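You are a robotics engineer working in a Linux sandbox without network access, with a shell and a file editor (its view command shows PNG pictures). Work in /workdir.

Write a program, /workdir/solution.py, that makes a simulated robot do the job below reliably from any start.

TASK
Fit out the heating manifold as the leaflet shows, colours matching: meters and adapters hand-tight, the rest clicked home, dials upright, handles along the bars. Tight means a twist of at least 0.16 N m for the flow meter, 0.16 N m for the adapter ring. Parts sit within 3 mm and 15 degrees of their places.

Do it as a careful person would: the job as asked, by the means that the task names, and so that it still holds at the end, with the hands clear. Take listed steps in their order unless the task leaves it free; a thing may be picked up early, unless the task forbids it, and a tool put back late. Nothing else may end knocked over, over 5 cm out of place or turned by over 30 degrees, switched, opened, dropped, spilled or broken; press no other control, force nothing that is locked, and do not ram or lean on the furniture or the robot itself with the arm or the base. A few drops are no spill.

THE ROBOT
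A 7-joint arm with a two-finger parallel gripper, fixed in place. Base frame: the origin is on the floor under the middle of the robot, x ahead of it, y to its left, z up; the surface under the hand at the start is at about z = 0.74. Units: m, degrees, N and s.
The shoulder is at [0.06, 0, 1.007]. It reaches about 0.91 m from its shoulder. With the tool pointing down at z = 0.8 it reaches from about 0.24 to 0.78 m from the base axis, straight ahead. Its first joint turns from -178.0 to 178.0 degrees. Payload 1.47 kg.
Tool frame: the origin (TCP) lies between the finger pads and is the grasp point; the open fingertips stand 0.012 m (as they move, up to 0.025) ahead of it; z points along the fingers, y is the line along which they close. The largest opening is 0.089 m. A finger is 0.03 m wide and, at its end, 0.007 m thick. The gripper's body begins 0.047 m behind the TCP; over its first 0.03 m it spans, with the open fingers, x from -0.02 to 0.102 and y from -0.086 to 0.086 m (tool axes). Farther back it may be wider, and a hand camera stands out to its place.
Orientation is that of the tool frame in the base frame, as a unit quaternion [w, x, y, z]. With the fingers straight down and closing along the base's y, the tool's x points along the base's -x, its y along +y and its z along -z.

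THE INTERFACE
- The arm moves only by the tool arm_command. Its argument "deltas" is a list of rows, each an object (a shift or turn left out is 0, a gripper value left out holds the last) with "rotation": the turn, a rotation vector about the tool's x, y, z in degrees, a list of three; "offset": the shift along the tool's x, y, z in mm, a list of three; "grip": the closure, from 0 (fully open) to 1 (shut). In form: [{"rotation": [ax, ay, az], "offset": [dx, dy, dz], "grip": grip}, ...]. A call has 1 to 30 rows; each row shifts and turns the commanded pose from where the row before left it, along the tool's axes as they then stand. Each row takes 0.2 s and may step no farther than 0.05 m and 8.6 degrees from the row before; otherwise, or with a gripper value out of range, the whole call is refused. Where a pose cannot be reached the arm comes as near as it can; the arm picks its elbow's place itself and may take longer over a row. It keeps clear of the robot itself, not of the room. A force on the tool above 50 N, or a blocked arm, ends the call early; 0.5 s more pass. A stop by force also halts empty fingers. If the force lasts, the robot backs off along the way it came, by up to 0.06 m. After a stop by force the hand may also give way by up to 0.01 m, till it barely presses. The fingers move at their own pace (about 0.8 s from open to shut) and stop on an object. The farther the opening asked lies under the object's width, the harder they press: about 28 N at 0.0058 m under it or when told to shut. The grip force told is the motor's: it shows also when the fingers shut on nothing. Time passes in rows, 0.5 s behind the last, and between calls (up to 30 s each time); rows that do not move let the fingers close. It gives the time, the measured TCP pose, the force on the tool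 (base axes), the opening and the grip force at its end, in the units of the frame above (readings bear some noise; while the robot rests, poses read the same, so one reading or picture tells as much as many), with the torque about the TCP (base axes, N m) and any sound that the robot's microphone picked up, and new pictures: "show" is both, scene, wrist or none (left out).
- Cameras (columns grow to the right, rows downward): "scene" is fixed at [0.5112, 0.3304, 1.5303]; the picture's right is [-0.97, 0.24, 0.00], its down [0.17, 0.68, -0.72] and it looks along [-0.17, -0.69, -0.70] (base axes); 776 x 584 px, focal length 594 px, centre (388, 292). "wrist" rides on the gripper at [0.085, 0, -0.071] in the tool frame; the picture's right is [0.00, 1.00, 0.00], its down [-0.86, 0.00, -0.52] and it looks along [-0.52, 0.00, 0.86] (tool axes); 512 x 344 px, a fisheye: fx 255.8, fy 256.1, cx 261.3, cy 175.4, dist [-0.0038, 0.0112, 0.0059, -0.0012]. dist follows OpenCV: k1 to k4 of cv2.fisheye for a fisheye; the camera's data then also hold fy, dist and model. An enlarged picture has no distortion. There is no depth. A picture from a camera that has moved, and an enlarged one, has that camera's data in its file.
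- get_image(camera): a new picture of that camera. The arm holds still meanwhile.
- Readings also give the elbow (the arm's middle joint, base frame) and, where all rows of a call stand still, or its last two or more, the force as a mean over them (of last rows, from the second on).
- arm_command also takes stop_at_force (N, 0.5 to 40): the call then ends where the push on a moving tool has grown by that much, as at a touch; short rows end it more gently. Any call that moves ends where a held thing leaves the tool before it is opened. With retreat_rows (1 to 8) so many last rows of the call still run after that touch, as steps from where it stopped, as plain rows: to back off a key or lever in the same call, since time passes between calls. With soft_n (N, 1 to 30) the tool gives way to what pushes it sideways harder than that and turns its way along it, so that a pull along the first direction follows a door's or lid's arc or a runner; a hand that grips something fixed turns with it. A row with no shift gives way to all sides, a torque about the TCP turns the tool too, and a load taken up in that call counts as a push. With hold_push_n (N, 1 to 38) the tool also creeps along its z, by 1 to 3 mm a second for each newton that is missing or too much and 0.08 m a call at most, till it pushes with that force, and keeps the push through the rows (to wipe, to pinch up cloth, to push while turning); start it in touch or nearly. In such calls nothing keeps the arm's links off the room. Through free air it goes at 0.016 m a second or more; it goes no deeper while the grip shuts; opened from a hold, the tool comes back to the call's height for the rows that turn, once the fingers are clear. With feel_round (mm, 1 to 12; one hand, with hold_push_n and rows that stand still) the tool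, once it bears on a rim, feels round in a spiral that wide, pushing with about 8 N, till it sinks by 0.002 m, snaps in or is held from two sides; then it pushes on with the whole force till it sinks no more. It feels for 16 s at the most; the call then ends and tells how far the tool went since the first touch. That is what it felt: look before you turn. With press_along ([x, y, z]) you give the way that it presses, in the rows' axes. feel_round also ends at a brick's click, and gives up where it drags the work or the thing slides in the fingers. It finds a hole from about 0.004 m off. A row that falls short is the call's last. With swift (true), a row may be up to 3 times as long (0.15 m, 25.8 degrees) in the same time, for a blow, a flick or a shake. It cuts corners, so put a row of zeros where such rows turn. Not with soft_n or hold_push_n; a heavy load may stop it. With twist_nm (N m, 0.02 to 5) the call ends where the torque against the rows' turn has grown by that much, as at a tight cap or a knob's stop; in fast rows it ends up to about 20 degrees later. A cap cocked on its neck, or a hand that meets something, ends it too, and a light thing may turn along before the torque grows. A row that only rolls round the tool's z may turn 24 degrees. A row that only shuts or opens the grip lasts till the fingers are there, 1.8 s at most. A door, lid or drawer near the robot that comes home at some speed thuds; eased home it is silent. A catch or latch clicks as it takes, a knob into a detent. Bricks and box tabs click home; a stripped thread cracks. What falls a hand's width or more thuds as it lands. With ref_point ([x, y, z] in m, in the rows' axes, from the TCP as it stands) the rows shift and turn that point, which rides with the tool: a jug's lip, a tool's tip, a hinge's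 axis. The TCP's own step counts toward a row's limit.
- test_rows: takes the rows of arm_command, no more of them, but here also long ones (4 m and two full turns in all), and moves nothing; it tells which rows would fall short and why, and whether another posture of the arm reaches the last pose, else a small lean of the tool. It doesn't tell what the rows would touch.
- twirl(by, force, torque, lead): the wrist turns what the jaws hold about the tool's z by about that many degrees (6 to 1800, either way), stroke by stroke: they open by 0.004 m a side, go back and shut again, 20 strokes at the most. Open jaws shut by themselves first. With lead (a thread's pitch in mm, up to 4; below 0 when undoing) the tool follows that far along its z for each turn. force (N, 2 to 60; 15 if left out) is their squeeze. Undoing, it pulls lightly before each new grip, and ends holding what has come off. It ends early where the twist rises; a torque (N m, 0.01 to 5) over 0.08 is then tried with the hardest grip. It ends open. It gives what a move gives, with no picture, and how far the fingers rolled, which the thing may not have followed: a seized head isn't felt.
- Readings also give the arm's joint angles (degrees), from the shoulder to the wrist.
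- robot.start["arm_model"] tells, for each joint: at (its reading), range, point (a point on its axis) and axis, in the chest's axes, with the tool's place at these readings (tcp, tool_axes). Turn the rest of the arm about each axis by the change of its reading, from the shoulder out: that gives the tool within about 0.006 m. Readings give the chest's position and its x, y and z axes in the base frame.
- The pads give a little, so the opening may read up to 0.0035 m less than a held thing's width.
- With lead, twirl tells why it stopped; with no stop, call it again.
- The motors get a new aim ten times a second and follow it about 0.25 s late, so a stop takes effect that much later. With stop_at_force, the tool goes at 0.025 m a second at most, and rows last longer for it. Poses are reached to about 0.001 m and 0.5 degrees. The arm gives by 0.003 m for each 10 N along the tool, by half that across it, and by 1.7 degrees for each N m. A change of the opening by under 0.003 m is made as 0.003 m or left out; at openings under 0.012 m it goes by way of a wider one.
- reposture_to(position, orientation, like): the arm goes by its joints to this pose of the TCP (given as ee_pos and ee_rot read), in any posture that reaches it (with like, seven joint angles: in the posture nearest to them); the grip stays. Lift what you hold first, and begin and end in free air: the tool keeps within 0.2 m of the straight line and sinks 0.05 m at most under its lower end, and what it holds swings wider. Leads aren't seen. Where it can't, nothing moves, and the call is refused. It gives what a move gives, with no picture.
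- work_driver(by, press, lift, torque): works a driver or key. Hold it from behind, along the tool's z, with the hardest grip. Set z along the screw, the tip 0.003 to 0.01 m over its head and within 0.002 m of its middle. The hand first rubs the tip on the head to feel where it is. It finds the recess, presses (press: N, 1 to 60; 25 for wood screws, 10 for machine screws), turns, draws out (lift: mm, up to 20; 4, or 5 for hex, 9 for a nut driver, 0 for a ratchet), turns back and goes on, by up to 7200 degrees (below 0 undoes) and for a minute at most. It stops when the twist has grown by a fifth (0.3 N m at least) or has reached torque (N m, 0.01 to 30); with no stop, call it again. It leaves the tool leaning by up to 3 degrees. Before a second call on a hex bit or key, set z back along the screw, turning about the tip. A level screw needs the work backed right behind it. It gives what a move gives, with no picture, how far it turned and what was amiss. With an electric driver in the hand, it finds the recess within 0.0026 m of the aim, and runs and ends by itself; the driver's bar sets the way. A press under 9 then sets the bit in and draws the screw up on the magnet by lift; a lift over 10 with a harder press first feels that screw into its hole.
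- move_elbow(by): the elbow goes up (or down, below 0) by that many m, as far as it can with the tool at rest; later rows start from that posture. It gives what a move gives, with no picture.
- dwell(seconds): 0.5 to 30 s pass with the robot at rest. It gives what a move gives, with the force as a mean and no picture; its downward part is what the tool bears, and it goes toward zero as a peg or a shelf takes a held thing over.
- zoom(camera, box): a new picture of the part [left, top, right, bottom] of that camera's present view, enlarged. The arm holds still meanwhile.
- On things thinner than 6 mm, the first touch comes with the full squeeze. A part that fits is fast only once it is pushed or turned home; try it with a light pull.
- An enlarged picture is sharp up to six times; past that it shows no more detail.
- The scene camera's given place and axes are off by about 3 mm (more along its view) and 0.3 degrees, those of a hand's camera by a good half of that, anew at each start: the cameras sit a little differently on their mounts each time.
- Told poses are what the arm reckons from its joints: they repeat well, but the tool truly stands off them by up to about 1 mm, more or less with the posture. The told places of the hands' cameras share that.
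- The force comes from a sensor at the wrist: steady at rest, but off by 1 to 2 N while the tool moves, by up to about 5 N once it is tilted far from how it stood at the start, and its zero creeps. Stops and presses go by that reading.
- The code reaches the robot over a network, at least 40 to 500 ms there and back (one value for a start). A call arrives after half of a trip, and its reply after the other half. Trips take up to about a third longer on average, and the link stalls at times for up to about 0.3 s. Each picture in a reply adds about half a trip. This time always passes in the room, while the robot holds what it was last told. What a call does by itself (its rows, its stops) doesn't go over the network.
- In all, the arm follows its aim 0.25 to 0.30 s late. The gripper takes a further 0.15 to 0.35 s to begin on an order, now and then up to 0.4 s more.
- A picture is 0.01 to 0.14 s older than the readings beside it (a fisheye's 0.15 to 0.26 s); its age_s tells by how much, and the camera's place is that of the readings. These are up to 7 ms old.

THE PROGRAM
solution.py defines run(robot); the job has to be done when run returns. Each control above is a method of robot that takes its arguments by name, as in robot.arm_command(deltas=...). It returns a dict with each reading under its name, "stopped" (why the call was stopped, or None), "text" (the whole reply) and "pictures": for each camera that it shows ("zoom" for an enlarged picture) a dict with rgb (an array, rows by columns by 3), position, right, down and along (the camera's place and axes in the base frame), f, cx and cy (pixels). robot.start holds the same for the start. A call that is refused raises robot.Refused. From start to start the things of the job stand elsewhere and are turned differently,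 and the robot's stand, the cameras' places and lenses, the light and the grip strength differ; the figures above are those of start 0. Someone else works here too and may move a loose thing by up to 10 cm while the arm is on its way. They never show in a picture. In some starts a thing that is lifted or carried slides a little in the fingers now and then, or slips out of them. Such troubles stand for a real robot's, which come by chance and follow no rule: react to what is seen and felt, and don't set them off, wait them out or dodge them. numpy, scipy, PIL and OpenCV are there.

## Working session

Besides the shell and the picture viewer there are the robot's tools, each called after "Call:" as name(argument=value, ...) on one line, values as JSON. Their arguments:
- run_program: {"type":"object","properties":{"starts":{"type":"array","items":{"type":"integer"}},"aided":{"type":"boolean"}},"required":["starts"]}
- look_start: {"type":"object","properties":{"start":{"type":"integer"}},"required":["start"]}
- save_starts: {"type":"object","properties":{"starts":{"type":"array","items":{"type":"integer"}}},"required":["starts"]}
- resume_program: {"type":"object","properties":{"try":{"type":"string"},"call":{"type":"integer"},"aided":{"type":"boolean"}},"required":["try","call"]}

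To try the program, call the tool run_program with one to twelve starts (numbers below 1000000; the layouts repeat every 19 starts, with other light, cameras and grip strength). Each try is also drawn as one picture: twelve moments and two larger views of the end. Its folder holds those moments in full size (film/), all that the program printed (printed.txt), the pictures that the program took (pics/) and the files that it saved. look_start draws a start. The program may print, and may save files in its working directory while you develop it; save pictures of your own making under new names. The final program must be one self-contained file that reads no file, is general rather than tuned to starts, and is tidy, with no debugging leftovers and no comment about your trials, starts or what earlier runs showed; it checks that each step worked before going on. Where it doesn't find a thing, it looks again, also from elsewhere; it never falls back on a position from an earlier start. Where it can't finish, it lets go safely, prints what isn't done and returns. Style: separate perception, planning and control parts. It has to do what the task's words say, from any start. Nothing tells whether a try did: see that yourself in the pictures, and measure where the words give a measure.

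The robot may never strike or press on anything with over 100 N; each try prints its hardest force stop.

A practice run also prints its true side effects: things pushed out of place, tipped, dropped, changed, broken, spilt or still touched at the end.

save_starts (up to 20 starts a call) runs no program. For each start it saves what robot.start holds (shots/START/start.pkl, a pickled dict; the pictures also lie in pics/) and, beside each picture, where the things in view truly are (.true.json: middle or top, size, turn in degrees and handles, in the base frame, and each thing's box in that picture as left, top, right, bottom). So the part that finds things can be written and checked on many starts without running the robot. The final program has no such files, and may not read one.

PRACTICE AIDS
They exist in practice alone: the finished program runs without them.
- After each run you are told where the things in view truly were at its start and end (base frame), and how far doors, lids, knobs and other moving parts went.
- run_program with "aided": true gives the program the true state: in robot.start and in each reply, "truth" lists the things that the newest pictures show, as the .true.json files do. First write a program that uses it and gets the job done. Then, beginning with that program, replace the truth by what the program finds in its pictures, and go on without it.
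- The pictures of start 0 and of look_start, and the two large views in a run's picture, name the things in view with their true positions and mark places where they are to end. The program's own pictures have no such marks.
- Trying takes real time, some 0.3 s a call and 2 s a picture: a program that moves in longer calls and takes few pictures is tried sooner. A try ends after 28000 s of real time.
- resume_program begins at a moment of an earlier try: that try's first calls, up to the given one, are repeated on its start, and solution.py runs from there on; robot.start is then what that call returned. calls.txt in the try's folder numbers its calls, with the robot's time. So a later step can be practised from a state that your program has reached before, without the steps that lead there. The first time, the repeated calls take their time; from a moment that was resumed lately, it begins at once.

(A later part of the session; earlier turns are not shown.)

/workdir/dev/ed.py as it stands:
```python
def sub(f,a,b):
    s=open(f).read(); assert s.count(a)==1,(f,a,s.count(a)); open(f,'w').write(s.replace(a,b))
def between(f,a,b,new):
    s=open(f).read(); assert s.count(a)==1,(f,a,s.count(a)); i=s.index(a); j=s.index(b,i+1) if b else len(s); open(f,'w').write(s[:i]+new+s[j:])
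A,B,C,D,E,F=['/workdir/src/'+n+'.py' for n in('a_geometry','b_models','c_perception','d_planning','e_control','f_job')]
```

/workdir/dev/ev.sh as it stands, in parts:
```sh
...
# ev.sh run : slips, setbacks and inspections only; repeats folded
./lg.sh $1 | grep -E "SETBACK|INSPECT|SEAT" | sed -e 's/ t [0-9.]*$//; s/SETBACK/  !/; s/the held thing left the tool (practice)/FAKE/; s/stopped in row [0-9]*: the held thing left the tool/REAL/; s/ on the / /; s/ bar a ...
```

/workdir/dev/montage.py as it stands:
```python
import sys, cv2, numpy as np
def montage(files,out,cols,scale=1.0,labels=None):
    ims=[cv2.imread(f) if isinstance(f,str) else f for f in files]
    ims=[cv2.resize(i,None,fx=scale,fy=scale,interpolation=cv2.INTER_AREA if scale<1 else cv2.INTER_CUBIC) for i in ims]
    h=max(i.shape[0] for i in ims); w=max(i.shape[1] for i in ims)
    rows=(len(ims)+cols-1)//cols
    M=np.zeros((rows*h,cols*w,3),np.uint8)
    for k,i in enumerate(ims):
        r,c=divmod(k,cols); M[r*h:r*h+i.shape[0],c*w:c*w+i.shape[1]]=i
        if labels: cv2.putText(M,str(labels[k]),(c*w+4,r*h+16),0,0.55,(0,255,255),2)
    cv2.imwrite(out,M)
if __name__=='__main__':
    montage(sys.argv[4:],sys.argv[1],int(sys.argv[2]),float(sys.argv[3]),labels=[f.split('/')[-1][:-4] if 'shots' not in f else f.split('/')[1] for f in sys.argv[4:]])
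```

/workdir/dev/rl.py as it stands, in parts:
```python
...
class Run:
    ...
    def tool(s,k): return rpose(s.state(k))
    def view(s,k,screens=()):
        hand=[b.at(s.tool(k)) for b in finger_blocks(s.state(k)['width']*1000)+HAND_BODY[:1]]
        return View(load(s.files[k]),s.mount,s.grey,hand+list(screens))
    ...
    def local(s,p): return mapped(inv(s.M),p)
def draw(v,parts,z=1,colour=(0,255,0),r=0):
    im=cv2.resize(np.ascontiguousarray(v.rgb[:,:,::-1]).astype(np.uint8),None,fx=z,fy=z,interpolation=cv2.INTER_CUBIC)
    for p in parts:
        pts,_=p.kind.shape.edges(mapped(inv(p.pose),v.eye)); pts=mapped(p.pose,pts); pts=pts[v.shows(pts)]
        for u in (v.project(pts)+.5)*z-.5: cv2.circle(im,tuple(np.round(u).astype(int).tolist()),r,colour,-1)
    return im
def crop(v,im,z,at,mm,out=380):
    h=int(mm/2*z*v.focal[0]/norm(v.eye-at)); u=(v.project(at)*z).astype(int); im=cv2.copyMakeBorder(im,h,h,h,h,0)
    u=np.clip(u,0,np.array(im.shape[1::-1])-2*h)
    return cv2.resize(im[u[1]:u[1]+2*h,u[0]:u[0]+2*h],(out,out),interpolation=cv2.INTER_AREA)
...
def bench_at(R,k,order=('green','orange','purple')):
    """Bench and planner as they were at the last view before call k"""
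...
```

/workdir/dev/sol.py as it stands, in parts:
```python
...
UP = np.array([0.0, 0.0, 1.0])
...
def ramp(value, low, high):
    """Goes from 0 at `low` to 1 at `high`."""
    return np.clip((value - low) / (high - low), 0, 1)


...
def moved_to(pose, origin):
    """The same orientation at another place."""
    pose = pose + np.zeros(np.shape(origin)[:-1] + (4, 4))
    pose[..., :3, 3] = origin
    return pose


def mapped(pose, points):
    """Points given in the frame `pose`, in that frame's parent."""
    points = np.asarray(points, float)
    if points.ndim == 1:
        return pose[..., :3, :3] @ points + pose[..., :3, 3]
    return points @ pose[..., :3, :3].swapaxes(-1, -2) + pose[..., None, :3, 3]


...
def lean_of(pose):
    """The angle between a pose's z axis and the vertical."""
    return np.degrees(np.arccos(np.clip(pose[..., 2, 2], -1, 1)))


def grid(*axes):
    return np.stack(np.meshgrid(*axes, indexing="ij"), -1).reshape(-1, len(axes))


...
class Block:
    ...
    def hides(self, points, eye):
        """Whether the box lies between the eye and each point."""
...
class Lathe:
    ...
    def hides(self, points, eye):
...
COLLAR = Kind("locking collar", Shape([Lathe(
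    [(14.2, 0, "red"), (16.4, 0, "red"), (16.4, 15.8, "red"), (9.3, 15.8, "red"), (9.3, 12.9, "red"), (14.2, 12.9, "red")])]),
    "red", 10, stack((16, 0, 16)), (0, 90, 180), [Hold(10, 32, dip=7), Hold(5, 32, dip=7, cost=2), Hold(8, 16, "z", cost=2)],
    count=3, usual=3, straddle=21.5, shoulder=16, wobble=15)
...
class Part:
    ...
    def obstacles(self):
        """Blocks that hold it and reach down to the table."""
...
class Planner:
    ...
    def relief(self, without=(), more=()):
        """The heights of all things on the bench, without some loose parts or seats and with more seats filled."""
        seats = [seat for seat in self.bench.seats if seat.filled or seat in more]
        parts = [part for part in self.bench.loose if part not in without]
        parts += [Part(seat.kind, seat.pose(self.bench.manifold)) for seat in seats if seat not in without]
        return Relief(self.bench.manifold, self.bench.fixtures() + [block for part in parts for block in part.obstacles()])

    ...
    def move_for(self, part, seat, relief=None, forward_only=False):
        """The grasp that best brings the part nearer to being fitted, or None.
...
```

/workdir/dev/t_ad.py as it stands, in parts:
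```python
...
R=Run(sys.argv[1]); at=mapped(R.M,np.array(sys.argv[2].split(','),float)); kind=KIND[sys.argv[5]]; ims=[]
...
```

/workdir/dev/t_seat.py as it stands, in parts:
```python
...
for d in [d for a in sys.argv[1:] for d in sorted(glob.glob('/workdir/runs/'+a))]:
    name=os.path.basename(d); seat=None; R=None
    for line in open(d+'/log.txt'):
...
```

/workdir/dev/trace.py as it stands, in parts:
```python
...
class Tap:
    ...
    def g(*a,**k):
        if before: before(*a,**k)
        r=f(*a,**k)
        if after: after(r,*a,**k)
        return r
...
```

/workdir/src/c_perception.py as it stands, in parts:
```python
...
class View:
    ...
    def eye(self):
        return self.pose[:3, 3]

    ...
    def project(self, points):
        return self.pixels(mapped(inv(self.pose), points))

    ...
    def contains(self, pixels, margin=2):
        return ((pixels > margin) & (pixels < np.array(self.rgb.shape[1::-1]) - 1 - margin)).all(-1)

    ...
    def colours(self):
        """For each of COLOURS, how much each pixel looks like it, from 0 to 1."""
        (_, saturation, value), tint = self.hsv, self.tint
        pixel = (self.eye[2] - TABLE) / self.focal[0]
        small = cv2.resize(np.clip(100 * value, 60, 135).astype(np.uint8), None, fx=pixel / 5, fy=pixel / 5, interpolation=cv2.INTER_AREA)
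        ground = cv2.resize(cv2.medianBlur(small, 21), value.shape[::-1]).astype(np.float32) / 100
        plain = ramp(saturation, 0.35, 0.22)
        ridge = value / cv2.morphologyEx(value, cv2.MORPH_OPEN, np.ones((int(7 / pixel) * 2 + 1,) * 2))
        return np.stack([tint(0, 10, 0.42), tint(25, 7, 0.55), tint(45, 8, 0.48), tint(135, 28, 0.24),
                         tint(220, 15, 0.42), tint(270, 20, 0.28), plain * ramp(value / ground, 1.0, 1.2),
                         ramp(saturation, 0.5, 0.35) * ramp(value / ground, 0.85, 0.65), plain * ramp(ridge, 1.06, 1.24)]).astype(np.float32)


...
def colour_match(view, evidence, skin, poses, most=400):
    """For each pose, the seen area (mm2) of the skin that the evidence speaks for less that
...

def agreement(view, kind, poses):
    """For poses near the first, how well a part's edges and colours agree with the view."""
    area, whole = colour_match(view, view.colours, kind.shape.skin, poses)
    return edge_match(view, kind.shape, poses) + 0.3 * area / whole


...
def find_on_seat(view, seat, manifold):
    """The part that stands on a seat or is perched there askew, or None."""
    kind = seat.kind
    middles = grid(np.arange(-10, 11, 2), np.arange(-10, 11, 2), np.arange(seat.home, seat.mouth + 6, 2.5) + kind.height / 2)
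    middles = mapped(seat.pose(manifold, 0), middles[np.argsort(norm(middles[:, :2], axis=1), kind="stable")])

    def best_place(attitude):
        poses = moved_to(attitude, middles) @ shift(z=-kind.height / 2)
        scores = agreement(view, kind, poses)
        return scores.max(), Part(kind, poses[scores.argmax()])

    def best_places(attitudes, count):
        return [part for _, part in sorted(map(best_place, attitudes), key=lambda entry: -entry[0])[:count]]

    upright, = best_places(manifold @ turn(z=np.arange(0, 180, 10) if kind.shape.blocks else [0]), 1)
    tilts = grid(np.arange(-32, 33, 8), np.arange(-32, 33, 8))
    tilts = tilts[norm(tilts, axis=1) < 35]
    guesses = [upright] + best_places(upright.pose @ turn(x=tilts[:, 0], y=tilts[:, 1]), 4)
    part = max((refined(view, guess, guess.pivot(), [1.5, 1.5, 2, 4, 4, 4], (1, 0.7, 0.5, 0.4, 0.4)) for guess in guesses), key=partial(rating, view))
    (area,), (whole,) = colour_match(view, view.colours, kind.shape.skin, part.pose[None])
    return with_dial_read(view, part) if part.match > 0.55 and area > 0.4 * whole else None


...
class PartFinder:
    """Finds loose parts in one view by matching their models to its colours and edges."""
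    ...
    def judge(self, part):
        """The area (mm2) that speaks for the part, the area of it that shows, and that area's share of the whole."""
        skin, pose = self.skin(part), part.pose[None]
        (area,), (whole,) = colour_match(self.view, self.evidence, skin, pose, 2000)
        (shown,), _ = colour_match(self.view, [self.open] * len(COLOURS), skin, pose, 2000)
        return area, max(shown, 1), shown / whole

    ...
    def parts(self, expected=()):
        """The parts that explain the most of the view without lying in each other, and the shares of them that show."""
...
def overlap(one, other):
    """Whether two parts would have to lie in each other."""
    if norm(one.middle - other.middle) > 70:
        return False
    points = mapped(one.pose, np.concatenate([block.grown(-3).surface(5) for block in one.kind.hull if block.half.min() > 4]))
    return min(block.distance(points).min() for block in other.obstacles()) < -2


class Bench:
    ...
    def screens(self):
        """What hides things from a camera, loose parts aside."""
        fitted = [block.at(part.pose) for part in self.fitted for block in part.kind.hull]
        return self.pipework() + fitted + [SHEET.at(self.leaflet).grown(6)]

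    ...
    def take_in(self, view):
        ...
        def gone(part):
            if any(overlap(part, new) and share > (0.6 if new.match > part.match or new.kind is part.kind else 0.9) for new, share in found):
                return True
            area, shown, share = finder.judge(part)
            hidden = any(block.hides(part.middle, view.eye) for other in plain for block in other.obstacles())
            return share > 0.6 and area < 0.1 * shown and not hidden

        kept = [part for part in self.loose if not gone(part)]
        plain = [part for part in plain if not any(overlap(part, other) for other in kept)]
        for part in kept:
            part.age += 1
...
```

View /workdir/view/m.png

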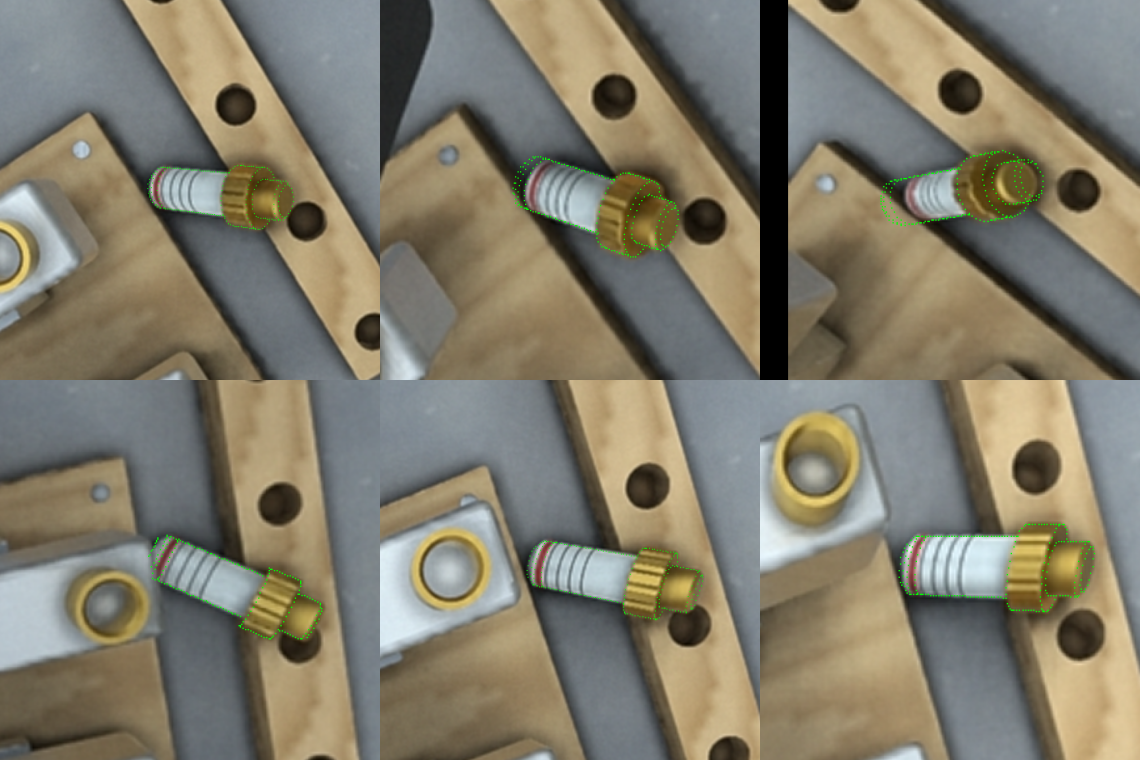

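```bash
cd /workdir/dev; python3 - <<'E'
from ed import *
sub(C,'''    tilts = grid(np.arange(-32, 33, 8), np.arange(-32, 33, 8))
    tilts = tilts[norm(tilts, axis=1) < 35]
''','''    tilts = grid(np.arange(-60, 61, 10), np.arange(-60, 61, 10))
    tilts = tilts[norm(tilts, axis=1) < 65]
''')
E
python3 -c "import build"; export OMP_NUM_THREADS=1; sed -i 's/^    name=os.path.basename(d); seat=None; R=None/    name=os.path.basename(d); seat=None; R=None\n    if not os.path.exists(d+"\/log.pkl"): continue/' t_seat.py; (python3 t_seat.py '021*' > /tmp/seat.txt 2>&1 &) ; python3 t_surv.py '019*' | cut -c1-250; cat /tmp/seat.txt | sed 's/array//g' | grep -v "None TRUE \[\]" | cut -c1-150; grep -c . /tmp/seat.txt
```

```text
019_start18 16 FALSE blue handle [-401.    94.4    9.3] lean 108 m0.61
019_start20 16 FALSE blue handle [-455.2   11.2    9.4] lean 108 m0.58
019_start21 16 FALSE blue handle [-329.9 -279.4    9.3] lean 108 m0.58
019_start22 16 FALSE blue handle [-89.3 111.3   9.2] lean 108 m0.53
019_start23 16 FALSE blue handle [-228.2 -118.4    9.4] lean 108 m0.55
019_start24 16 FALSE blue handle [ -55.8 -176.8    9.3] lean 108 m0.65
019_start25 16 FALSE blue handle [-135.5 -202.8    9.3] lean 108 m0.56
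019_start26 16 FALSE blue handle [-163.5 -114.     9.4] lean 108 m0.61
019_start27 16 MISS locking collar [ 10.5 128.    7.8] d15 lean 90/0 m0.28; FALSE locking collar [  8.6 115.7  15.8] lean 90 m0.28; FALSE blue handle [-279.2 -235.9    9.2] lean 108 m0.57
019_start28 16 MISS flow meter [178.2 -11.1  12. ] d128 lean 96/96 m0.56; FALSE adapter ring [187.5   0.9  21. ] lean 90 m0.42; FALSE blue handle [-95.8 141.1   9.4] lean 108 m0.56
019_start36 17 
0
```

```bash
cd /workdir/dev; export OMP_NUM_THREADS=1; sleep 120; cat /tmp/seat.txt | sed 's/array//g' | grep -v "None TRUE \[\]" | cut -c1-150; grep -c . /tmp/seat.txt; grep -A17 SURVEY ../runs/019_start28/log.txt | grep -E "SURVEY|meter|adap"; grep -A17 SURVEY ../runs/019_start27/log.txt | grep -E "SURVEY|collar"; python3 t_ad.py 019_start28 178,-11,12 20 60 "flow meter" | sed 's/array//g' | cut -c1-150
```

```text
0
SURVEY 17 call 41 
      flow meter [ 267.2 -102.8   12. ] lean 96 m0.56
      flow meter [  62.2 -242.5   12. ] lean 96 m0.58
      flow meter [177.8 -12.5  12. ] lean 96 m0.48
      adapter ring [329.9  18.6   9.5] lean 0 m0.59
      adapter ring [428.8 152.6   9.5] lean 0 m0.57
      adapter ring [395.5 -45.2   9.5] lean 0 m0.56
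      red thermometer [-482.8    5.7   16. ] lean 0 m0.56
      blue thermometer [-267.8  197.3   16. ] lean 0 m0.54
SURVEY 17 call 41 
      locking collar [ 10.7 128.3   7.8] lean 0 m0.78
      locking collar [409.4 224.3   7.8] lean 0 m0.65
      locking collar [396.2 -91.5   7.8] lean 0 m0.64Traceback (most recent call last):
  File "/workdir/dev/t_ad.py", line 6, in <module>
    b,P=bench_at(R,k); v=R.view(k,b.screens())
        ~~~~~~~~^^^^^
  File "/workdir/dev/rl.py", line 41, in bench_at
    e=[e for e in R.L['events'] if e[0]=='view' and e[1]<=k][-1]
      ~~~~~~~~~~~~~~~~~~~~~~~~~~~~~~~~~~~~~~~~~~~~~~~~~~~~~~^^^^
IndexError: list index out of range
```

View /workdir/view/m.png

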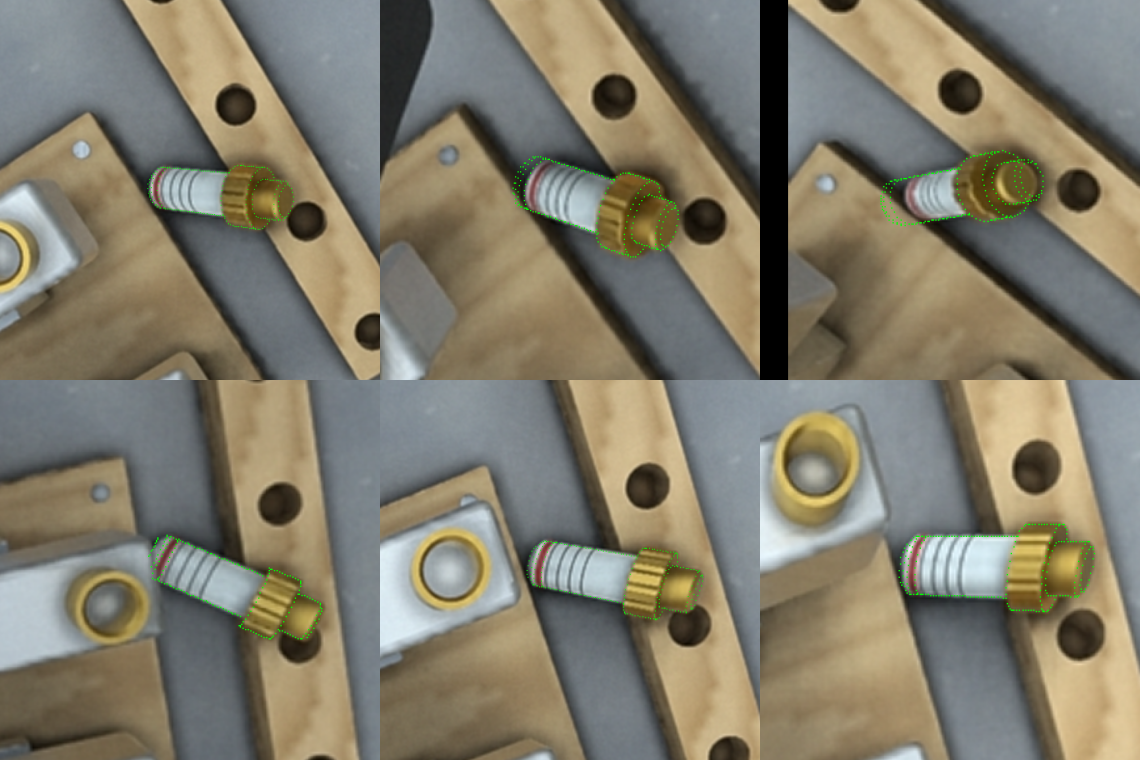

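```bash
cd /workdir/dev; export OMP_NUM_THREADS=1; python3 - <<'E'
from ed import *
sub('rl.py',"e=[e for e in R.L['events'] if e[0]=='view' and e[1]<=k][-1]","views=[e for e in R.L['events'] if e[0]=='view']; e=([views[0]]+[e for e in views if e[1]<=k])[-1]")
E
python3 t_ad.py 019_start28 178,-11,12 20 41 "adapter ring" grey | sed 's/array//g' | cut -c1-150 | grep -v "edge 0.[01]"; cp ../view/m.png /tmp/a.png;  python3 t_ad.py 019_start27 10,128,8 20 41 "locking collar" | sed 's/array//g' | cut -c1-150 | grep -v "edge 0.[01]"; python3 -c "
import cv2,numpy as np
cv2.imwrite('/workdir/view/m.png',np.vstack([cv2.imread('/tmp/a.png'),cv2.imread('/workdir/view/m.png')]))"; cat /tmp/seat.txt | sed 's/array//g' | grep -v "None TRUE \[\]" | cut -c1-150; pgrep -f t_seat
```

```text
20 d 357 [('flow meter', ([177.6, -11.9,  12. ]), 96, 'm0.47')]
25 d 457 [('flow meter', ([177.2, -12.1,  12. ]), 96, 'm0.51')]
    guess [172.3   8.9  21. ] 90 [ 12.4 613.2   0.6] [-50.7 730.    0.7] edge 0.27
    guess [173.1   7.9  19.3] 114 [146.9 446.    0.6] [122.  512.7   0.7] edge 0.34
    guess [186.6  -6.1  19.3] 114 [  6.4 903.8   1. ] [111.4 817.9   0.9] edge 0.20
35 d 460 [('flow meter', ([177. , -13.2,  12. ]), 96, 'm0.52')]
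    guess [180.2 -30.6   9.5] 0 [-32.8 746.9   0.7] [-65.8 691.6   0.7] edge 0.22
    guess [171.2  -4.1  21. ] 90 [152.  889.1   0.9] [131.1 891.    0.9] edge 0.23
    guess [165.7  -0.1  21. ] 90 [ -77.9 1070.5    1. ] [-84.5 965.2   0.9] edge 0.20
    guess [173.1  -0.6  19.3] 114 [341.7 782.1   1. ] [343.5 778.8   1. ] edge 0.37
38 d 452 [('flow meter', ([177.7, -12.9,  12. ]), 96, 'm0.49')]
    guess [187.   -5.6  21. ] 90 [ 770.2 1060.8    1. ] [ 801.5 1065.1    1. ] edge 0.30
    guess [188.8  -5.6  21. ] 90 [387.1 895.9   1. ] [387.6 886.    1. ] edge 0.22
    guess [189.2  -2.8  19.3] 114 [ 571.9 1243.7    1. ] [ 575.4 1246.1    1. ] edge 0.26
41 d 450 [('adapter ring', ([187.5,   0.9,  21. ]), 90, 'm0.42')]
    guess [177.2   4.4   9.5] 0 [ 98.9 992.4   1. ] [ 89.6 992.8   1. ] edge 0.23
    guess [177.7 -29.1   9.5] 0 [-104.2 1024.     1. ] [-133.5 1020.9    1. ] edge 0.23
    guess [186.8   2.9  21. ] 90 [ 896.6 1062.4    1. ] [ 867.7 1064.2    1. ] edge 0.33
    guess [188.7   3.4  21. ] 90 [ 589.4 1138.8    1. ] [ 600.  1153.4    1. ] edge 0.33
    guess [188.7  -0.6  21. ] 90 [ 601.8 1128.     1. ] [ 587.9 1145.5    1. ] edge 0.33
    guess [186.    1.9  19.3] 114 [ 646.6 1226.9    1. ] [ 632.1 1218.6    1. ] edge 0.30
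    guess [186.2   1.9  19.3] 114 [ 653.1 1227.     1. ] [ 630.6 1218.6    1. ] edge 0.30
    guess [186.1   1.9  19.3] 114 [ 650.8 1226.9    1. ] [ 630.1 1218.7    1. ] edge 0.30
21 d 359 [('locking collar', ([  9.5, 129.1,   7.8]), 0, 'm0.51')]
    guess [  8.  130.5   7.8] 0 [436.4 689.4   1. ] [433.4 687.6   1. ] edge 0.42
    guess [ 13.3 128.1  15.8] 90 [338.  768.6   1. ] [339.8 787.4   1. ] edge 0.27
    guess [ 11.4 127.6  15.8] 90 [392.9 790.3   1. ] [372.7 783.9   1. ] edge 0.29
    guess [  7.8 122.4  15.8] 90 [333.7 697.6   1. ] [343.4 761.6   1. ] edge 0.24
    guess [  8.  131.    7.8] 180 [404.1 652.2   1. ] [406.7 653.5   1. ] edge 0.41
26 d 409 [('locking collar', ([ 10.7, 128.3,   7.8]), 0, 'm0.78')]
    guess [ 11.  128.5   7.8] 0 [577.  583.5   1. ] [573.2 583.2   1. ] edge 0.61
    guess [ 10.8 120.5  15.8] 90 [288.4 664.5   1. ] [285.8 664.6   1. ] edge 0.29
    guess [  4.1 130.8  15.8] 90 [272.  655.5   1. ] [273.4 658.7   1. ] edge 0.25
    guess [ 18.  125.6  15.8] 90 [272.4 653.1   1. ] [266.7 653.2   1. ] edge 0.26
    guess [ 11.  128.5   7.8] 180 [566.4 580.6   1. ] [565.2 580.5   1. ] edge 0.52
8835
```

View /workdir/view/m.png

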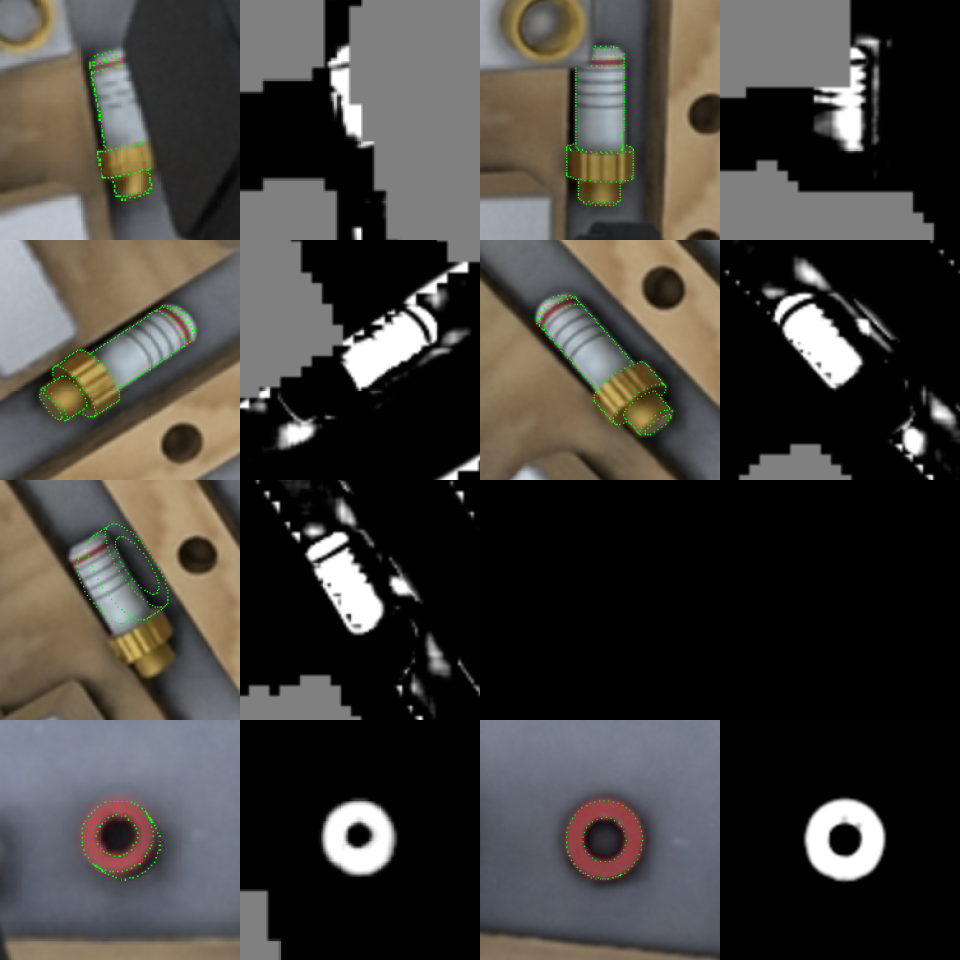

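```bash
cd /workdir/dev; export OMP_NUM_THREADS=1; python3 - <<'E'
from ed import *
sub(C,'plain * ramp(ridge, 1.06, 1.24)','plain * ramp(ridge, 1.06, 1.24) * ramp(value / ground, 1.3, 1.1)')
E
python3 -c "import build"; cat > t_x2.py <<'E'
from rl import *
R=Run('019_start27'); at=mapped(R.M,[10.5,128,8]); ims=[]
for k in R.files:
    if 22<k<=41 and R.calls[k-1][0]=='zoom':
        b,_=bench_at(R,k); v=R.view(k,b.screens())
        if v.contains(v.project(at),5):
            F=PartFinder(v,R.M); old=Part(COLLAR,moved_to(np.eye(4),at-8*UP)); found=[(p,s) for p,s in F.parts([old]) if norm(p.middle-at)<40]
            print(k,np.array(F.judge(old)),[(round(lean_of(p.pose)),'%.2f %.2f'%(p.match,s),np.array(F.judge(p))) for p,s in found])
            ims.append(crop(v,draw(v,[p for p,s in found],2),2,at,110,240))
cv2.imwrite('/workdir/view/m.png',np.hstack(ims))
E
python3 t_x2.py;  python3 t_ad.py 019_start28 178,-11,12 41 41 "adapter ring" grey | head -1; python3 t_x2.py >/dev/null; cat /tmp/seat.txt | sed 's/array//g' | grep -v "None TRUE \[\]" | cut -c1-150; pgrep -f t_seat
```

```text
26 [565.3 582.9   1. ] [(0, '0.78 1.00', array([573.2, 583.2,   1. ]))]
35 [285.1 414.7   0.5] [(180, '0.66 0.44', array([305.6, 336.7,   0.4])), (90, '0.28 0.65', array([219.1, 581.3,   0.7]))]
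41 d 450 [('flow meter', array([177.8, -12.4,  12. ]), 96, 'm0.49')]
8835
```

View /workdir/view/m.png

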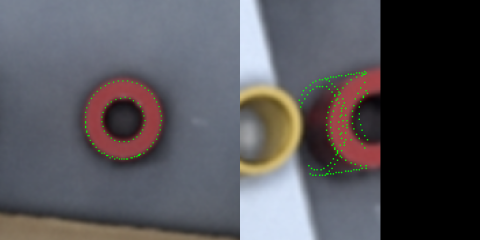

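```bash
cd /workdir/dev; export OMP_NUM_THREADS=1; pkill -f t_seat; python3 - <<'E'
from ed import *
sub(C,'''            if any(overlap(part, new) and share > (0.6 if new.match > part.match or new.kind is part.kind else 0.9) for new, share in found):
                return True
            area, shown, share = finder.judge(part)
            hidden = any(block.hides(part.middle, view.eye) for other in plain for block in other.obstacles())
''','''            area, shown, share = finder.judge(part)
            for new, showing in found:
                outdone = new.match > part.match or share > 0.6 and (new.kind is part.kind or showing > 0.9)
                if showing > 0.6 and outdone and overlap(part, new):
                    return True
            hidden = any(block.hides(part.middle, view.eye) for other in plain for block in other.obstacles())
''')
sub(C,'''def agreement(view, kind, poses):
    """For poses near the first, how well a part's edges and colours agree with the view."""
    area, whole = colour_match(view, view.colours, kind.shape.skin, poses)''','''def agreement(view, kind, poses, most=400):
    """For poses near the first, how well a part's edges and colours agree with the view."""
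    area, whole = colour_match(view, view.colours, kind.shape.skin, poses, most)''')
sub(C,'''        scores = agreement(view, kind, poses)
        return scores.max(), Part(kind, poses[scores.argmax()])''','''        scores = agreement(view, kind, poses, 80)
        return scores.max(), Part(kind, poses[scores.argmax()])''')
E
python3 -c "import build"; (python3 -u t_seat.py '021_start4*' > /tmp/seat1.txt 2>&1 &) ; timeout 550 python3 -u t_seat.py '021_start3*' '019*' > /tmp/seat2.txt 2>&1; cat /tmp/seat[12].txt | sed 's/array//g' | grep -v "None TRUE \[\]" | cut -c1-150; cat /tmp/seat[12].txt | wc -l; pgrep -f t_seat
```

```text
2140 445 locking collar 4.8s (([  0.4,  45.3, 104.7]), 'lean 0 m0.97 r1.35') TRUE [(([ -0.2,  44.4, 104.8]), 0)]
2140 451 locking collar 5.0s (([  0.2,  45. , 104.6]), 'lean 0 m0.95 r1.33') TRUE [(([ -0.2,  44.4, 104.8]), 0)]
2140 621 adapter ring o 2.0s (([ -0.1, -44.8,  65.6]), 'lean 0 m0.85 r1.24') TRUE [(([ -0.1, -45.6,  65.8]), 0)]
2140 628 adapter ring o 1.9s (([  0.2, -45. ,  65.9]), 'lean 0 m0.81 r1.17') TRUE [(([ -0.1, -45.6,  65.8]), 0)]
2141 494 locking collar 4.7s None TRUE [(([20.5, 46.1, 29. ]), 90)]
2145 652 locking collar 4.8s (([ 54.4,  48.5, 141.7]), 'lean 57 m0.95 r1.45') TRUE [(([ 54.4,  48.4, 143. ]), 57)]
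2145 674 locking collar 5.0s (([ 54.6,  48.1, 141.2]), 'lean 57 m0.93 r1.47') TRUE [(([ 54.4,  48.4, 143. ]), 57)]
2145 747 locking collar 5.1s (([ 54.7,  47.9, 141.7]), 'lean 57 m0.97 r1.48') TRUE [(([ 54.4,  48.4, 143. ]), 57)]
2145 754 locking collar 5.1s (([ 54.7,  48.1, 141.1]), 'lean 57 m0.95 r1.47') TRUE [(([ 54.4,  48.4, 143. ]), 57)]
2145 805 adapter ring o 2.1s (([-62.1, -45.2,  65.8]), 'lean 0 m0.78 r1.10') TRUE [(([-62.4, -44.8,  66. ]), 0)]
2145 812 adapter ring o 2.1s (([-62. , -45.4,  65.9]), 'lean 0 m0.80 r1.10') TRUE [(([-62.4, -44.8,  66. ]), 0)]
2146 494 locking collar 5.1s (([  0.1,  45.3, 105.4]), 'lean 1 m0.99 r1.31') TRUE [(([ -0.7,  44.5, 104.9]), 0)]
2146 500 locking collar 5.1s (([  0.2,  45.1, 105.4]), 'lean 1 m1.00 r1.35') TRUE [(([ -0.7,  44.5, 104.9]), 0)]
2146 646 adapter ring o 2.1s (([ -0.1, -45.1,  65.6]), 'lean 0 m0.76 r1.14') TRUE [(([ -0.8, -45.5,  65.9]), 0)]
2146 653 adapter ring o 2.1s (([ -0.2, -45. ,  65.8]), 'lean 0 m0.80 r1.17') TRUE [(([ -0.8, -45.5,  65.9]), 0)]
2147 184 flow meter on  2.2s (([ -1. ,  44.5, 123.8]), 'lean 0 m0.79 r1.26') TRUE [(([ -1.2,  45.3, 123.1]), 0)]
2147 190 flow meter on  2.1s (([  0.1,  45.8, 123.2]), 'lean 0 m0.82 r1.25') TRUE [(([ -1.2,  45.3, 123.1]), 0)]
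2147 279 flow meter on  2.2s (([ 52.4,  38.6, 117.9]), 'lean 23 m0.60 r0.95') TRUE []
2147 454 locking collar 5.1s (([ 69.9,  39. , 139.3]), 'lean 58 m0.80 r1.29') TRUE [(([ 66.8,  39.4, 143.1]), 59)]
2147 531 locking collar 5.0s (([ 67.8,  39.1, 141.7]), 'lean 59 m0.86 r1.37') TRUE [(([ 66.8,  39.4, 143.1]), 59)]
2149 518 adapter ring o 2.2s (([  0.1, -44.9,  65.3]), 'lean 1 m0.76 r1.13') TRUE [(([ -0.4, -45.8,  66. ]), 0)]
2149 525 adapter ring o 2.2s (([ -0.1, -45.1,  65.5]), 'lean 0 m0.78 r1.11') TRUE [(([ -0.4, -45.8,  66. ]), 0)]
2149 652 adapter ring o 2.2s (([ 61.9, -45. ,  65.2]), 'lean 0 m0.74 r1.13') TRUE [(([ 61.6, -45.9,  66. ]), 0)]
2149 660 adapter ring o 2.2s (([ 62. , -44.9,  65.8]), 'lean 0 m0.74 r1.11') TRUE [(([ 61.6, -45.9,  66. ]), 0)]
2138 170 flow meter on  1.9s (([-72. ,  50.9, 117.7]), 'lean 21 m0.60 r0.98') TRUE []
2138 896 green actuator 2.3s (([-62.5, -45.2,  87.5]), 'lean 0 m0.91 r1.40') TRUE [(([-61.6, -45.6,  88. ]), 0)]
2138 903 green actuator 2.3s (([-62.6, -45.2,  87.8]), 'lean 0 m0.89 r1.37') TRUE [(([-61.6, -45.6,  88. ]), 0)]
2138 925 green actuator 2.3s (([-62.2, -45.2,  86.6]), 'lean 0 m0.87 r1.37') TRUE [(([-61.6, -45.6,  87. ]), 0)]
2138 932 green actuator 2.2s (([-62. , -45.2,  86.5]), 'lean 0 m0.89 r1.37') TRUE [(([-61.6, -45.6,  87. ]), 0)]
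1923 166 flow meter on  1.9s (([-69.9,  36.7, 117.9]), 'lean 22 m0.58 r0.96') TRUE []
1924 676 adapter ring o 2.1s (([ 54.5, -41.8,  68.4]), 'lean 23 m0.85 r1.29') TRUE [(([ 54.8, -42. ,  68.9]), 23)]
112
```

```bash
cd /workdir/dev; export OMP_NUM_THREADS=1; python3 - <<'E'
from ed import *
sub(C,'if part.match > 0.55 and area > 0.4 * whole else None','if part.match > 0.66 and area > 0.4 * whole else None')
E
python3 -c "import build"; cat > t_x2.py <<'E'
from rl import *
for name,k in (('021_start45',652),('021_start47',454),('021_start47',531)):
    R=Run(name); b,P=bench_at(R,k); s=b.seats[5]
    for q in b.seats: q.filled=b.seats.index(q)<5
    p=find_on_seat(R.view(k,b.screens()),s,R.M); g=P.move_for(p,s,P.relief([s.on]),forward_only=True)
    print(name,g and (g.hold,g.lean,g.cost,g.opening,np.degrees(np.arcsin(g.tool[2,0])),R.local(g.tool[:3,3])))
E
python3 t_x2.py; cd ../runs; grep -H "the held thing left the tool" 0*/log.txt | grep -v "practice\|SETBACK" | sed -E 's/log.txt: *//; s/ F \[.*j7 -?[0-9]*//; s/stopped in row/row/; s/: the held.*//' | cut -c1-110; ls -d 0*/ | wc -l
```

```text
021_start45 (Hold(height=10, width=32, closing='across', dip=7, cost=0.0, side=0.0), 0, np.float64(5.139197743453786), 48, np.float64(24.000000000000004), array([ 42.6,  53.9, 158.5]))
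021_start47 (Hold(height=10, width=32, closing='across', dip=7, cost=0.0, side=0.0), 0, np.float64(5.093731022213322), 48, np.float64(35.99999999999999), array([ 80.8,  28.4, 152.2]))
021_start47 (Hold(height=10, width=32, closing='across', dip=7, cost=0.0, side=0.0), 0, np.float64(5.190949220858122), 48, np.float64(-35.99999999999999), array([ 79.3,  27.9, 155.8]))
015_start1/#46 t131  n=29 [ 340.7 -138.8  107.9]  row 24
017_start8/#296 t664  hold_=1 soft_=3 n=5 [ -0.9  43.9 137.9]  row 4
017_start9/#286 t652  hold_=1 soft_=3 n=5 [-61.8  42.6 137.3]  row 4
018_start1/#403 t874  n=13 [206.5 -29.3 171.8] thud row 7
018_start1/#1546 t3330  n=16 [ 334.5 -185.   118.3]  row 10
018_start1/#1750 t3727  n=15 [-211.4  -51.3  138.8] thud row 10
018_start10/#682 t1334  n=8 [-259.5 -151.3  118.1]  row 4
018_start11/#305 t696  n=14 [ 249.1 -172.4  108.9]  row 13
018_start11/#727 t1541  n=5 [ 369.3 -191.2  107.2]  row 5
018_start11/#741 t1571  n=20 [ 387.  -203.4  113.6]  row 9
018_start11/#885 t1871  n=5 [-352.4 -129.7  102.9]  row 5
018_start11/#1004 t2134  n=9 [-202.9  -48.9  139.9] thud row 6
018_start14/#176 t446  n=17 [ 355.1 -215.   110.5]  row 15
018_start14/#948 t2150  n=21 [-273.1 -273.7  116.1] thud row 11
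018_start5/#439 t991  n=5 [293.3  98.8 101.5]  row 5
018_start7/#374 t832  hold_=1 soft_=3 n=5 [ 62.5  43.6 136.9]  row 5
018_start7/#612 t1320  n=13 [-227.8  -31.4  129.9]  row 6
018_start7/#747 t1644  stop_=12 n=10 [ 183.8 -184.9   85.8]  row 4
019_start18/#136 t306  n=3 [  8.3 138.4  62.5]  row 3
019_start18/#757 t1585  n=23 [-311.3 -142.3  105.2]  row 6
019_start18/#1009 t2117  n=22 [-341.7 -152.9   68.8]  row 9
019_start21/#228 t520  n=30 [ 18.7 -23.5 123.7]  row 26
019_start21/#830 t1724  n=4 [-297.6  -28.6   84.3]  row 4
019_start21/#1040 t2140  n=21 [-203.7  129.6   58.9]  row 5
019_start22/#79 t170  stop_=12 n=8 [ -36.1 -174.    91.4]  row 3
019_start22/#971 t1919  hold_=1 soft_=3 n=5 [-110.9  -45.8  111.2]  row 4
019_start23/#91 t209  n=27 [-250.6 -149.2   76.4]  row 7
019_start23/#936 t2040  hold_=1 soft_=3 n=5 [124.   43.9 159.5]  row 4
019_start23/#1055 t2296  n=20 [-284.4  116.5   62.6]  row 8
019_start28/#172 t391  n=17 [ 392.6 -172.5   63. ]  row 13
019_start28/#334 t746  n=28 [ 314.4 -131.3   63.1]  row 27
019_start36/#323 t768  n=18 [ 25.8 117.6 144.2]  row 9
019_start36/#998 t2312  n=2 [334.6 -14.3  56.2]  row 2
019_start36/#1802 t4096  n=20 [-181.6 -169.8   69.9]  row 7
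019_start36/#3480 t7686  stop_=5 n=7 [-204.8 -180.2   41.6]  row 4
021_start38/#625 t1442  n=15 [   2.8 -163.1   53.8]  row 5
021_start38/#921 t1977  stop_=12 n=8 [-60.2 -45.6 143.5]  row 3
021_start39/#51 t110  n=15 [ 336.8 -115.2   64. ]  row 15
021_start39/#367 t788  n=30 [ 122.4 -144.3   55.3]  row 13
021_start40/#84 t197  n=15 [328.9 -13.6  62.4]  row 11
021_start41/#379 t902  n=7 [-323.2 -180.8   60.1]  row 7
021_start42/#67 t151  n=3 [-353.9 -104.5   56.3]  row 3
021_start42/#82 t190  n=20 [218.1  56.1  68.3]  row 6
021_start42/#273 t600  n=19 [ 273.  -158.7   61.3]  row 8
021_start42/#338 t736  n=19 [ 283.  -180.6   61.1]  row 19
021_start42/#642 t1393  n=30 [ 194.3 -173.4   54.3]  row 10
021_start42/#853 t1797  n=24 [ 155.5 -132.    52.9]  row 15
021_start43/#517 t1233  hold_=1 soft_=3 n=5 [ 62.2  44.1 137.5]  row 4
021_start47/#958 t2180  stop_=12 n=8 [-421.8  -62.6   77.9]  row 3
021_start48/#198 t516  n=20 [ 341.8 -143.    66.1]  row 13
021_start48/#510 t1273  n=30 [ 240.5 -117.7   59.5]  row 8
76
```

```bash
cd /workdir/dev; export OMP_NUM_THREADS=1; time python3 t_fall.py | tee /tmp/fall1.txt
```

```text
18_1 locking collar [258, 384, 18] t 90 #1521 -
19_18 locking collar [369, 21, 12] t 20 #451 X 5/180 m0.69 | #454 X 6/0 m0.65
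19_21 flow meter [3, -114, 15] t 81 #235 X 4/96 m0.54 | #238 1/80 m0.61
19_23 red handle [-213, 117, 15] t 90 #1060 KIND 9/90 m0.68 | #1063 KIND 6/90 m0.68
19_24 adapter ring [216, -51, 27] t 0 #474 X 1/180 m0.51 | #478 1/0 m0.48 | #481 1/0 m0.46 | #484 2/0 m0.39
19_36 locking collar [-207, -189, 9] t 180 #900 X 1/0 m0.73 | #903 1/180 m0.71
19_36 red handle [-171, -249, 15] t 180 #1807 1/180 m0.54 | #1810 1/180 m0.57 | #1820 X 1/0 m0.65 | #1824 0/180 m0.55
19_36 red handle [-207, -180, 15] t 180 #1855 X 1/0 m0.66 | #1858 0/180 m0.56 | #1868 X 1/0 m0.65 | #1871 0/180 m0.57
21_38 flow meter [-3, -15, 24] t 96 #295 X 26/72 m0.29 | #358 KIND 14/130 m0.37 | #365 X 26/72 m0.31 | #368 KIND 18/74 m0.38
21_38 flow meter [0, -12, 24] t 96 #434 KIND 14/98 m0.37 | #438 KIND 14/66 m0.39 | #441 KIND 15/98 m0.39 | #444 KIND 14/82 m0.36
21_38 flow meter [-60, 9, 24] t 96 #441 KIND 15/106 m0.39 | #444 KIND 12/98 m0.42 | #490 KIND 14/106 m0.44 | #494 KIND 12/114 m0.36
21_39 adapter ring [84, 156, 18] t 114 #684 1/114 m0.44 | #688 1/114 m0.47 | #692 X 7/114 m0.33 | #700 1/114 m0.39
21_39 red thermomete [-387, 297, 18] t 90 #1121 KIND 11/90 m0.42 | #1142 KIND 10/90 m0.52 | #1174 KIND 11/90 m0.59 | #1180 1/90 m0.48
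21_46 flow meter [-60, 69, 24] t 96 #309 1/88 m0.46 | #313 KIND 13/90 m0.35 | #319 X 4/80 m0.37 | #338 X 3/80 m0.43
21_46 flow meter [-57, 63, 24] t 96 #1291 -
ok 111 sure 111 of 142 groups 56
real	4m30.019s
user	8m54.048s
sys	0m0.806s
```

```bash
cd /workdir/dev; export OMP_NUM_THREADS=1; sed -i 's/    R=Run(name)$/    if not os.path.exists("\/workdir\/runs\/"+name+"\/log.pkl"): return ""\n    R=Run(name)/' t_surv.py; time python3 t_surv.py '021*' '019_start2[78]' '018*' | sed -E 's/;? ?FALSE blue handle \[[^]]*\] lean 108 m0.[56][0-9]//' | cut -c1-250
```

```text
021_start38 16
021_start39 16
021_start40 16
021_start41 16
021_start42 16
021_start43 16
021_start45 16
021_start46 16
021_start47 16 MISS orange actuator [-358.6  216.5   25.1] None
021_start48 16
021_start49 16
019_start27 16
019_start28 16
018_start0 16
018_start1 16
018_start10 16
018_start11 16
018_start12 16
018_start13 16
018_start14 16
018_start15 16 MISS locking collar [ 51.8 143.5   8.1] d8 lean 180/0 m0.57
018_start16 16
018_start5 16
018_start7 16
real	5m4.256s
user	9m43.874s
sys	0m1.372s
```

```bash
cd /workdir/dev; export OMP_NUM_THREADS=1; grep -A17 SURVEY ../runs/021_start47/log.txt | grep -E "SURVEY|orange"; cat > t_x2.py <<'E'
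from rl import *
R=Run(sys.argv[1]); at=mapped(R.M,np.array(sys.argv[2].split(','),float)); ims=[]
ev=[e for e in R.L['events'] if e[0]=='view'][:6]; ks=[k for k in R.files if k<=ev[0][1] and R.calls[k-1][0]=='zoom'][-6:]
for k in ks:
    b,_=bench_at(R,k); v=R.view(k,b.screens())
    if v.contains(v.project(at),5):
        F=PartFinder(v,R.M); found=[(p,s) for p,s in F.parts() if norm(p.middle-at)<40]
        print(k,[(p.kind.name,R.local(p.middle),round(lean_of(p.pose)),'%.2f %.2f'%(p.match,s)) for p,s in found])
        ims.append(crop(v,draw(v,[p for p,s in found],2),2,at,110,240))
cv2.imwrite(sys.argv[3],np.hstack(ims))
E
python3 t_x2.py 021_start47 -358,216,25 /tmp/a.png; python3 t_x2.py 018_start15 52,143,8 /tmp/b.png; python3 -c "
import cv2,numpy as np
cv2.imwrite('/workdir/view/m.png',np.hstack([cv2.imread('/tmp/a.png'),cv2.imread('/tmp/b.png')]))"
```

```text
SURVEY 17 call 54 
      orange actuator [-357.8  216.7   25.1] lean 0 m0.37
29 []
24 [('locking collar', array([ 52.4, 142.3,   8.1]), 0, '0.75 1.00')]
33 [('locking collar', array([ 52.9, 141.9,   8.1]), 0, '0.57 0.71')]
39 [('locking collar', array([ 43.4, 144.3,   8.1]), 180, '0.57 0.72')]
```

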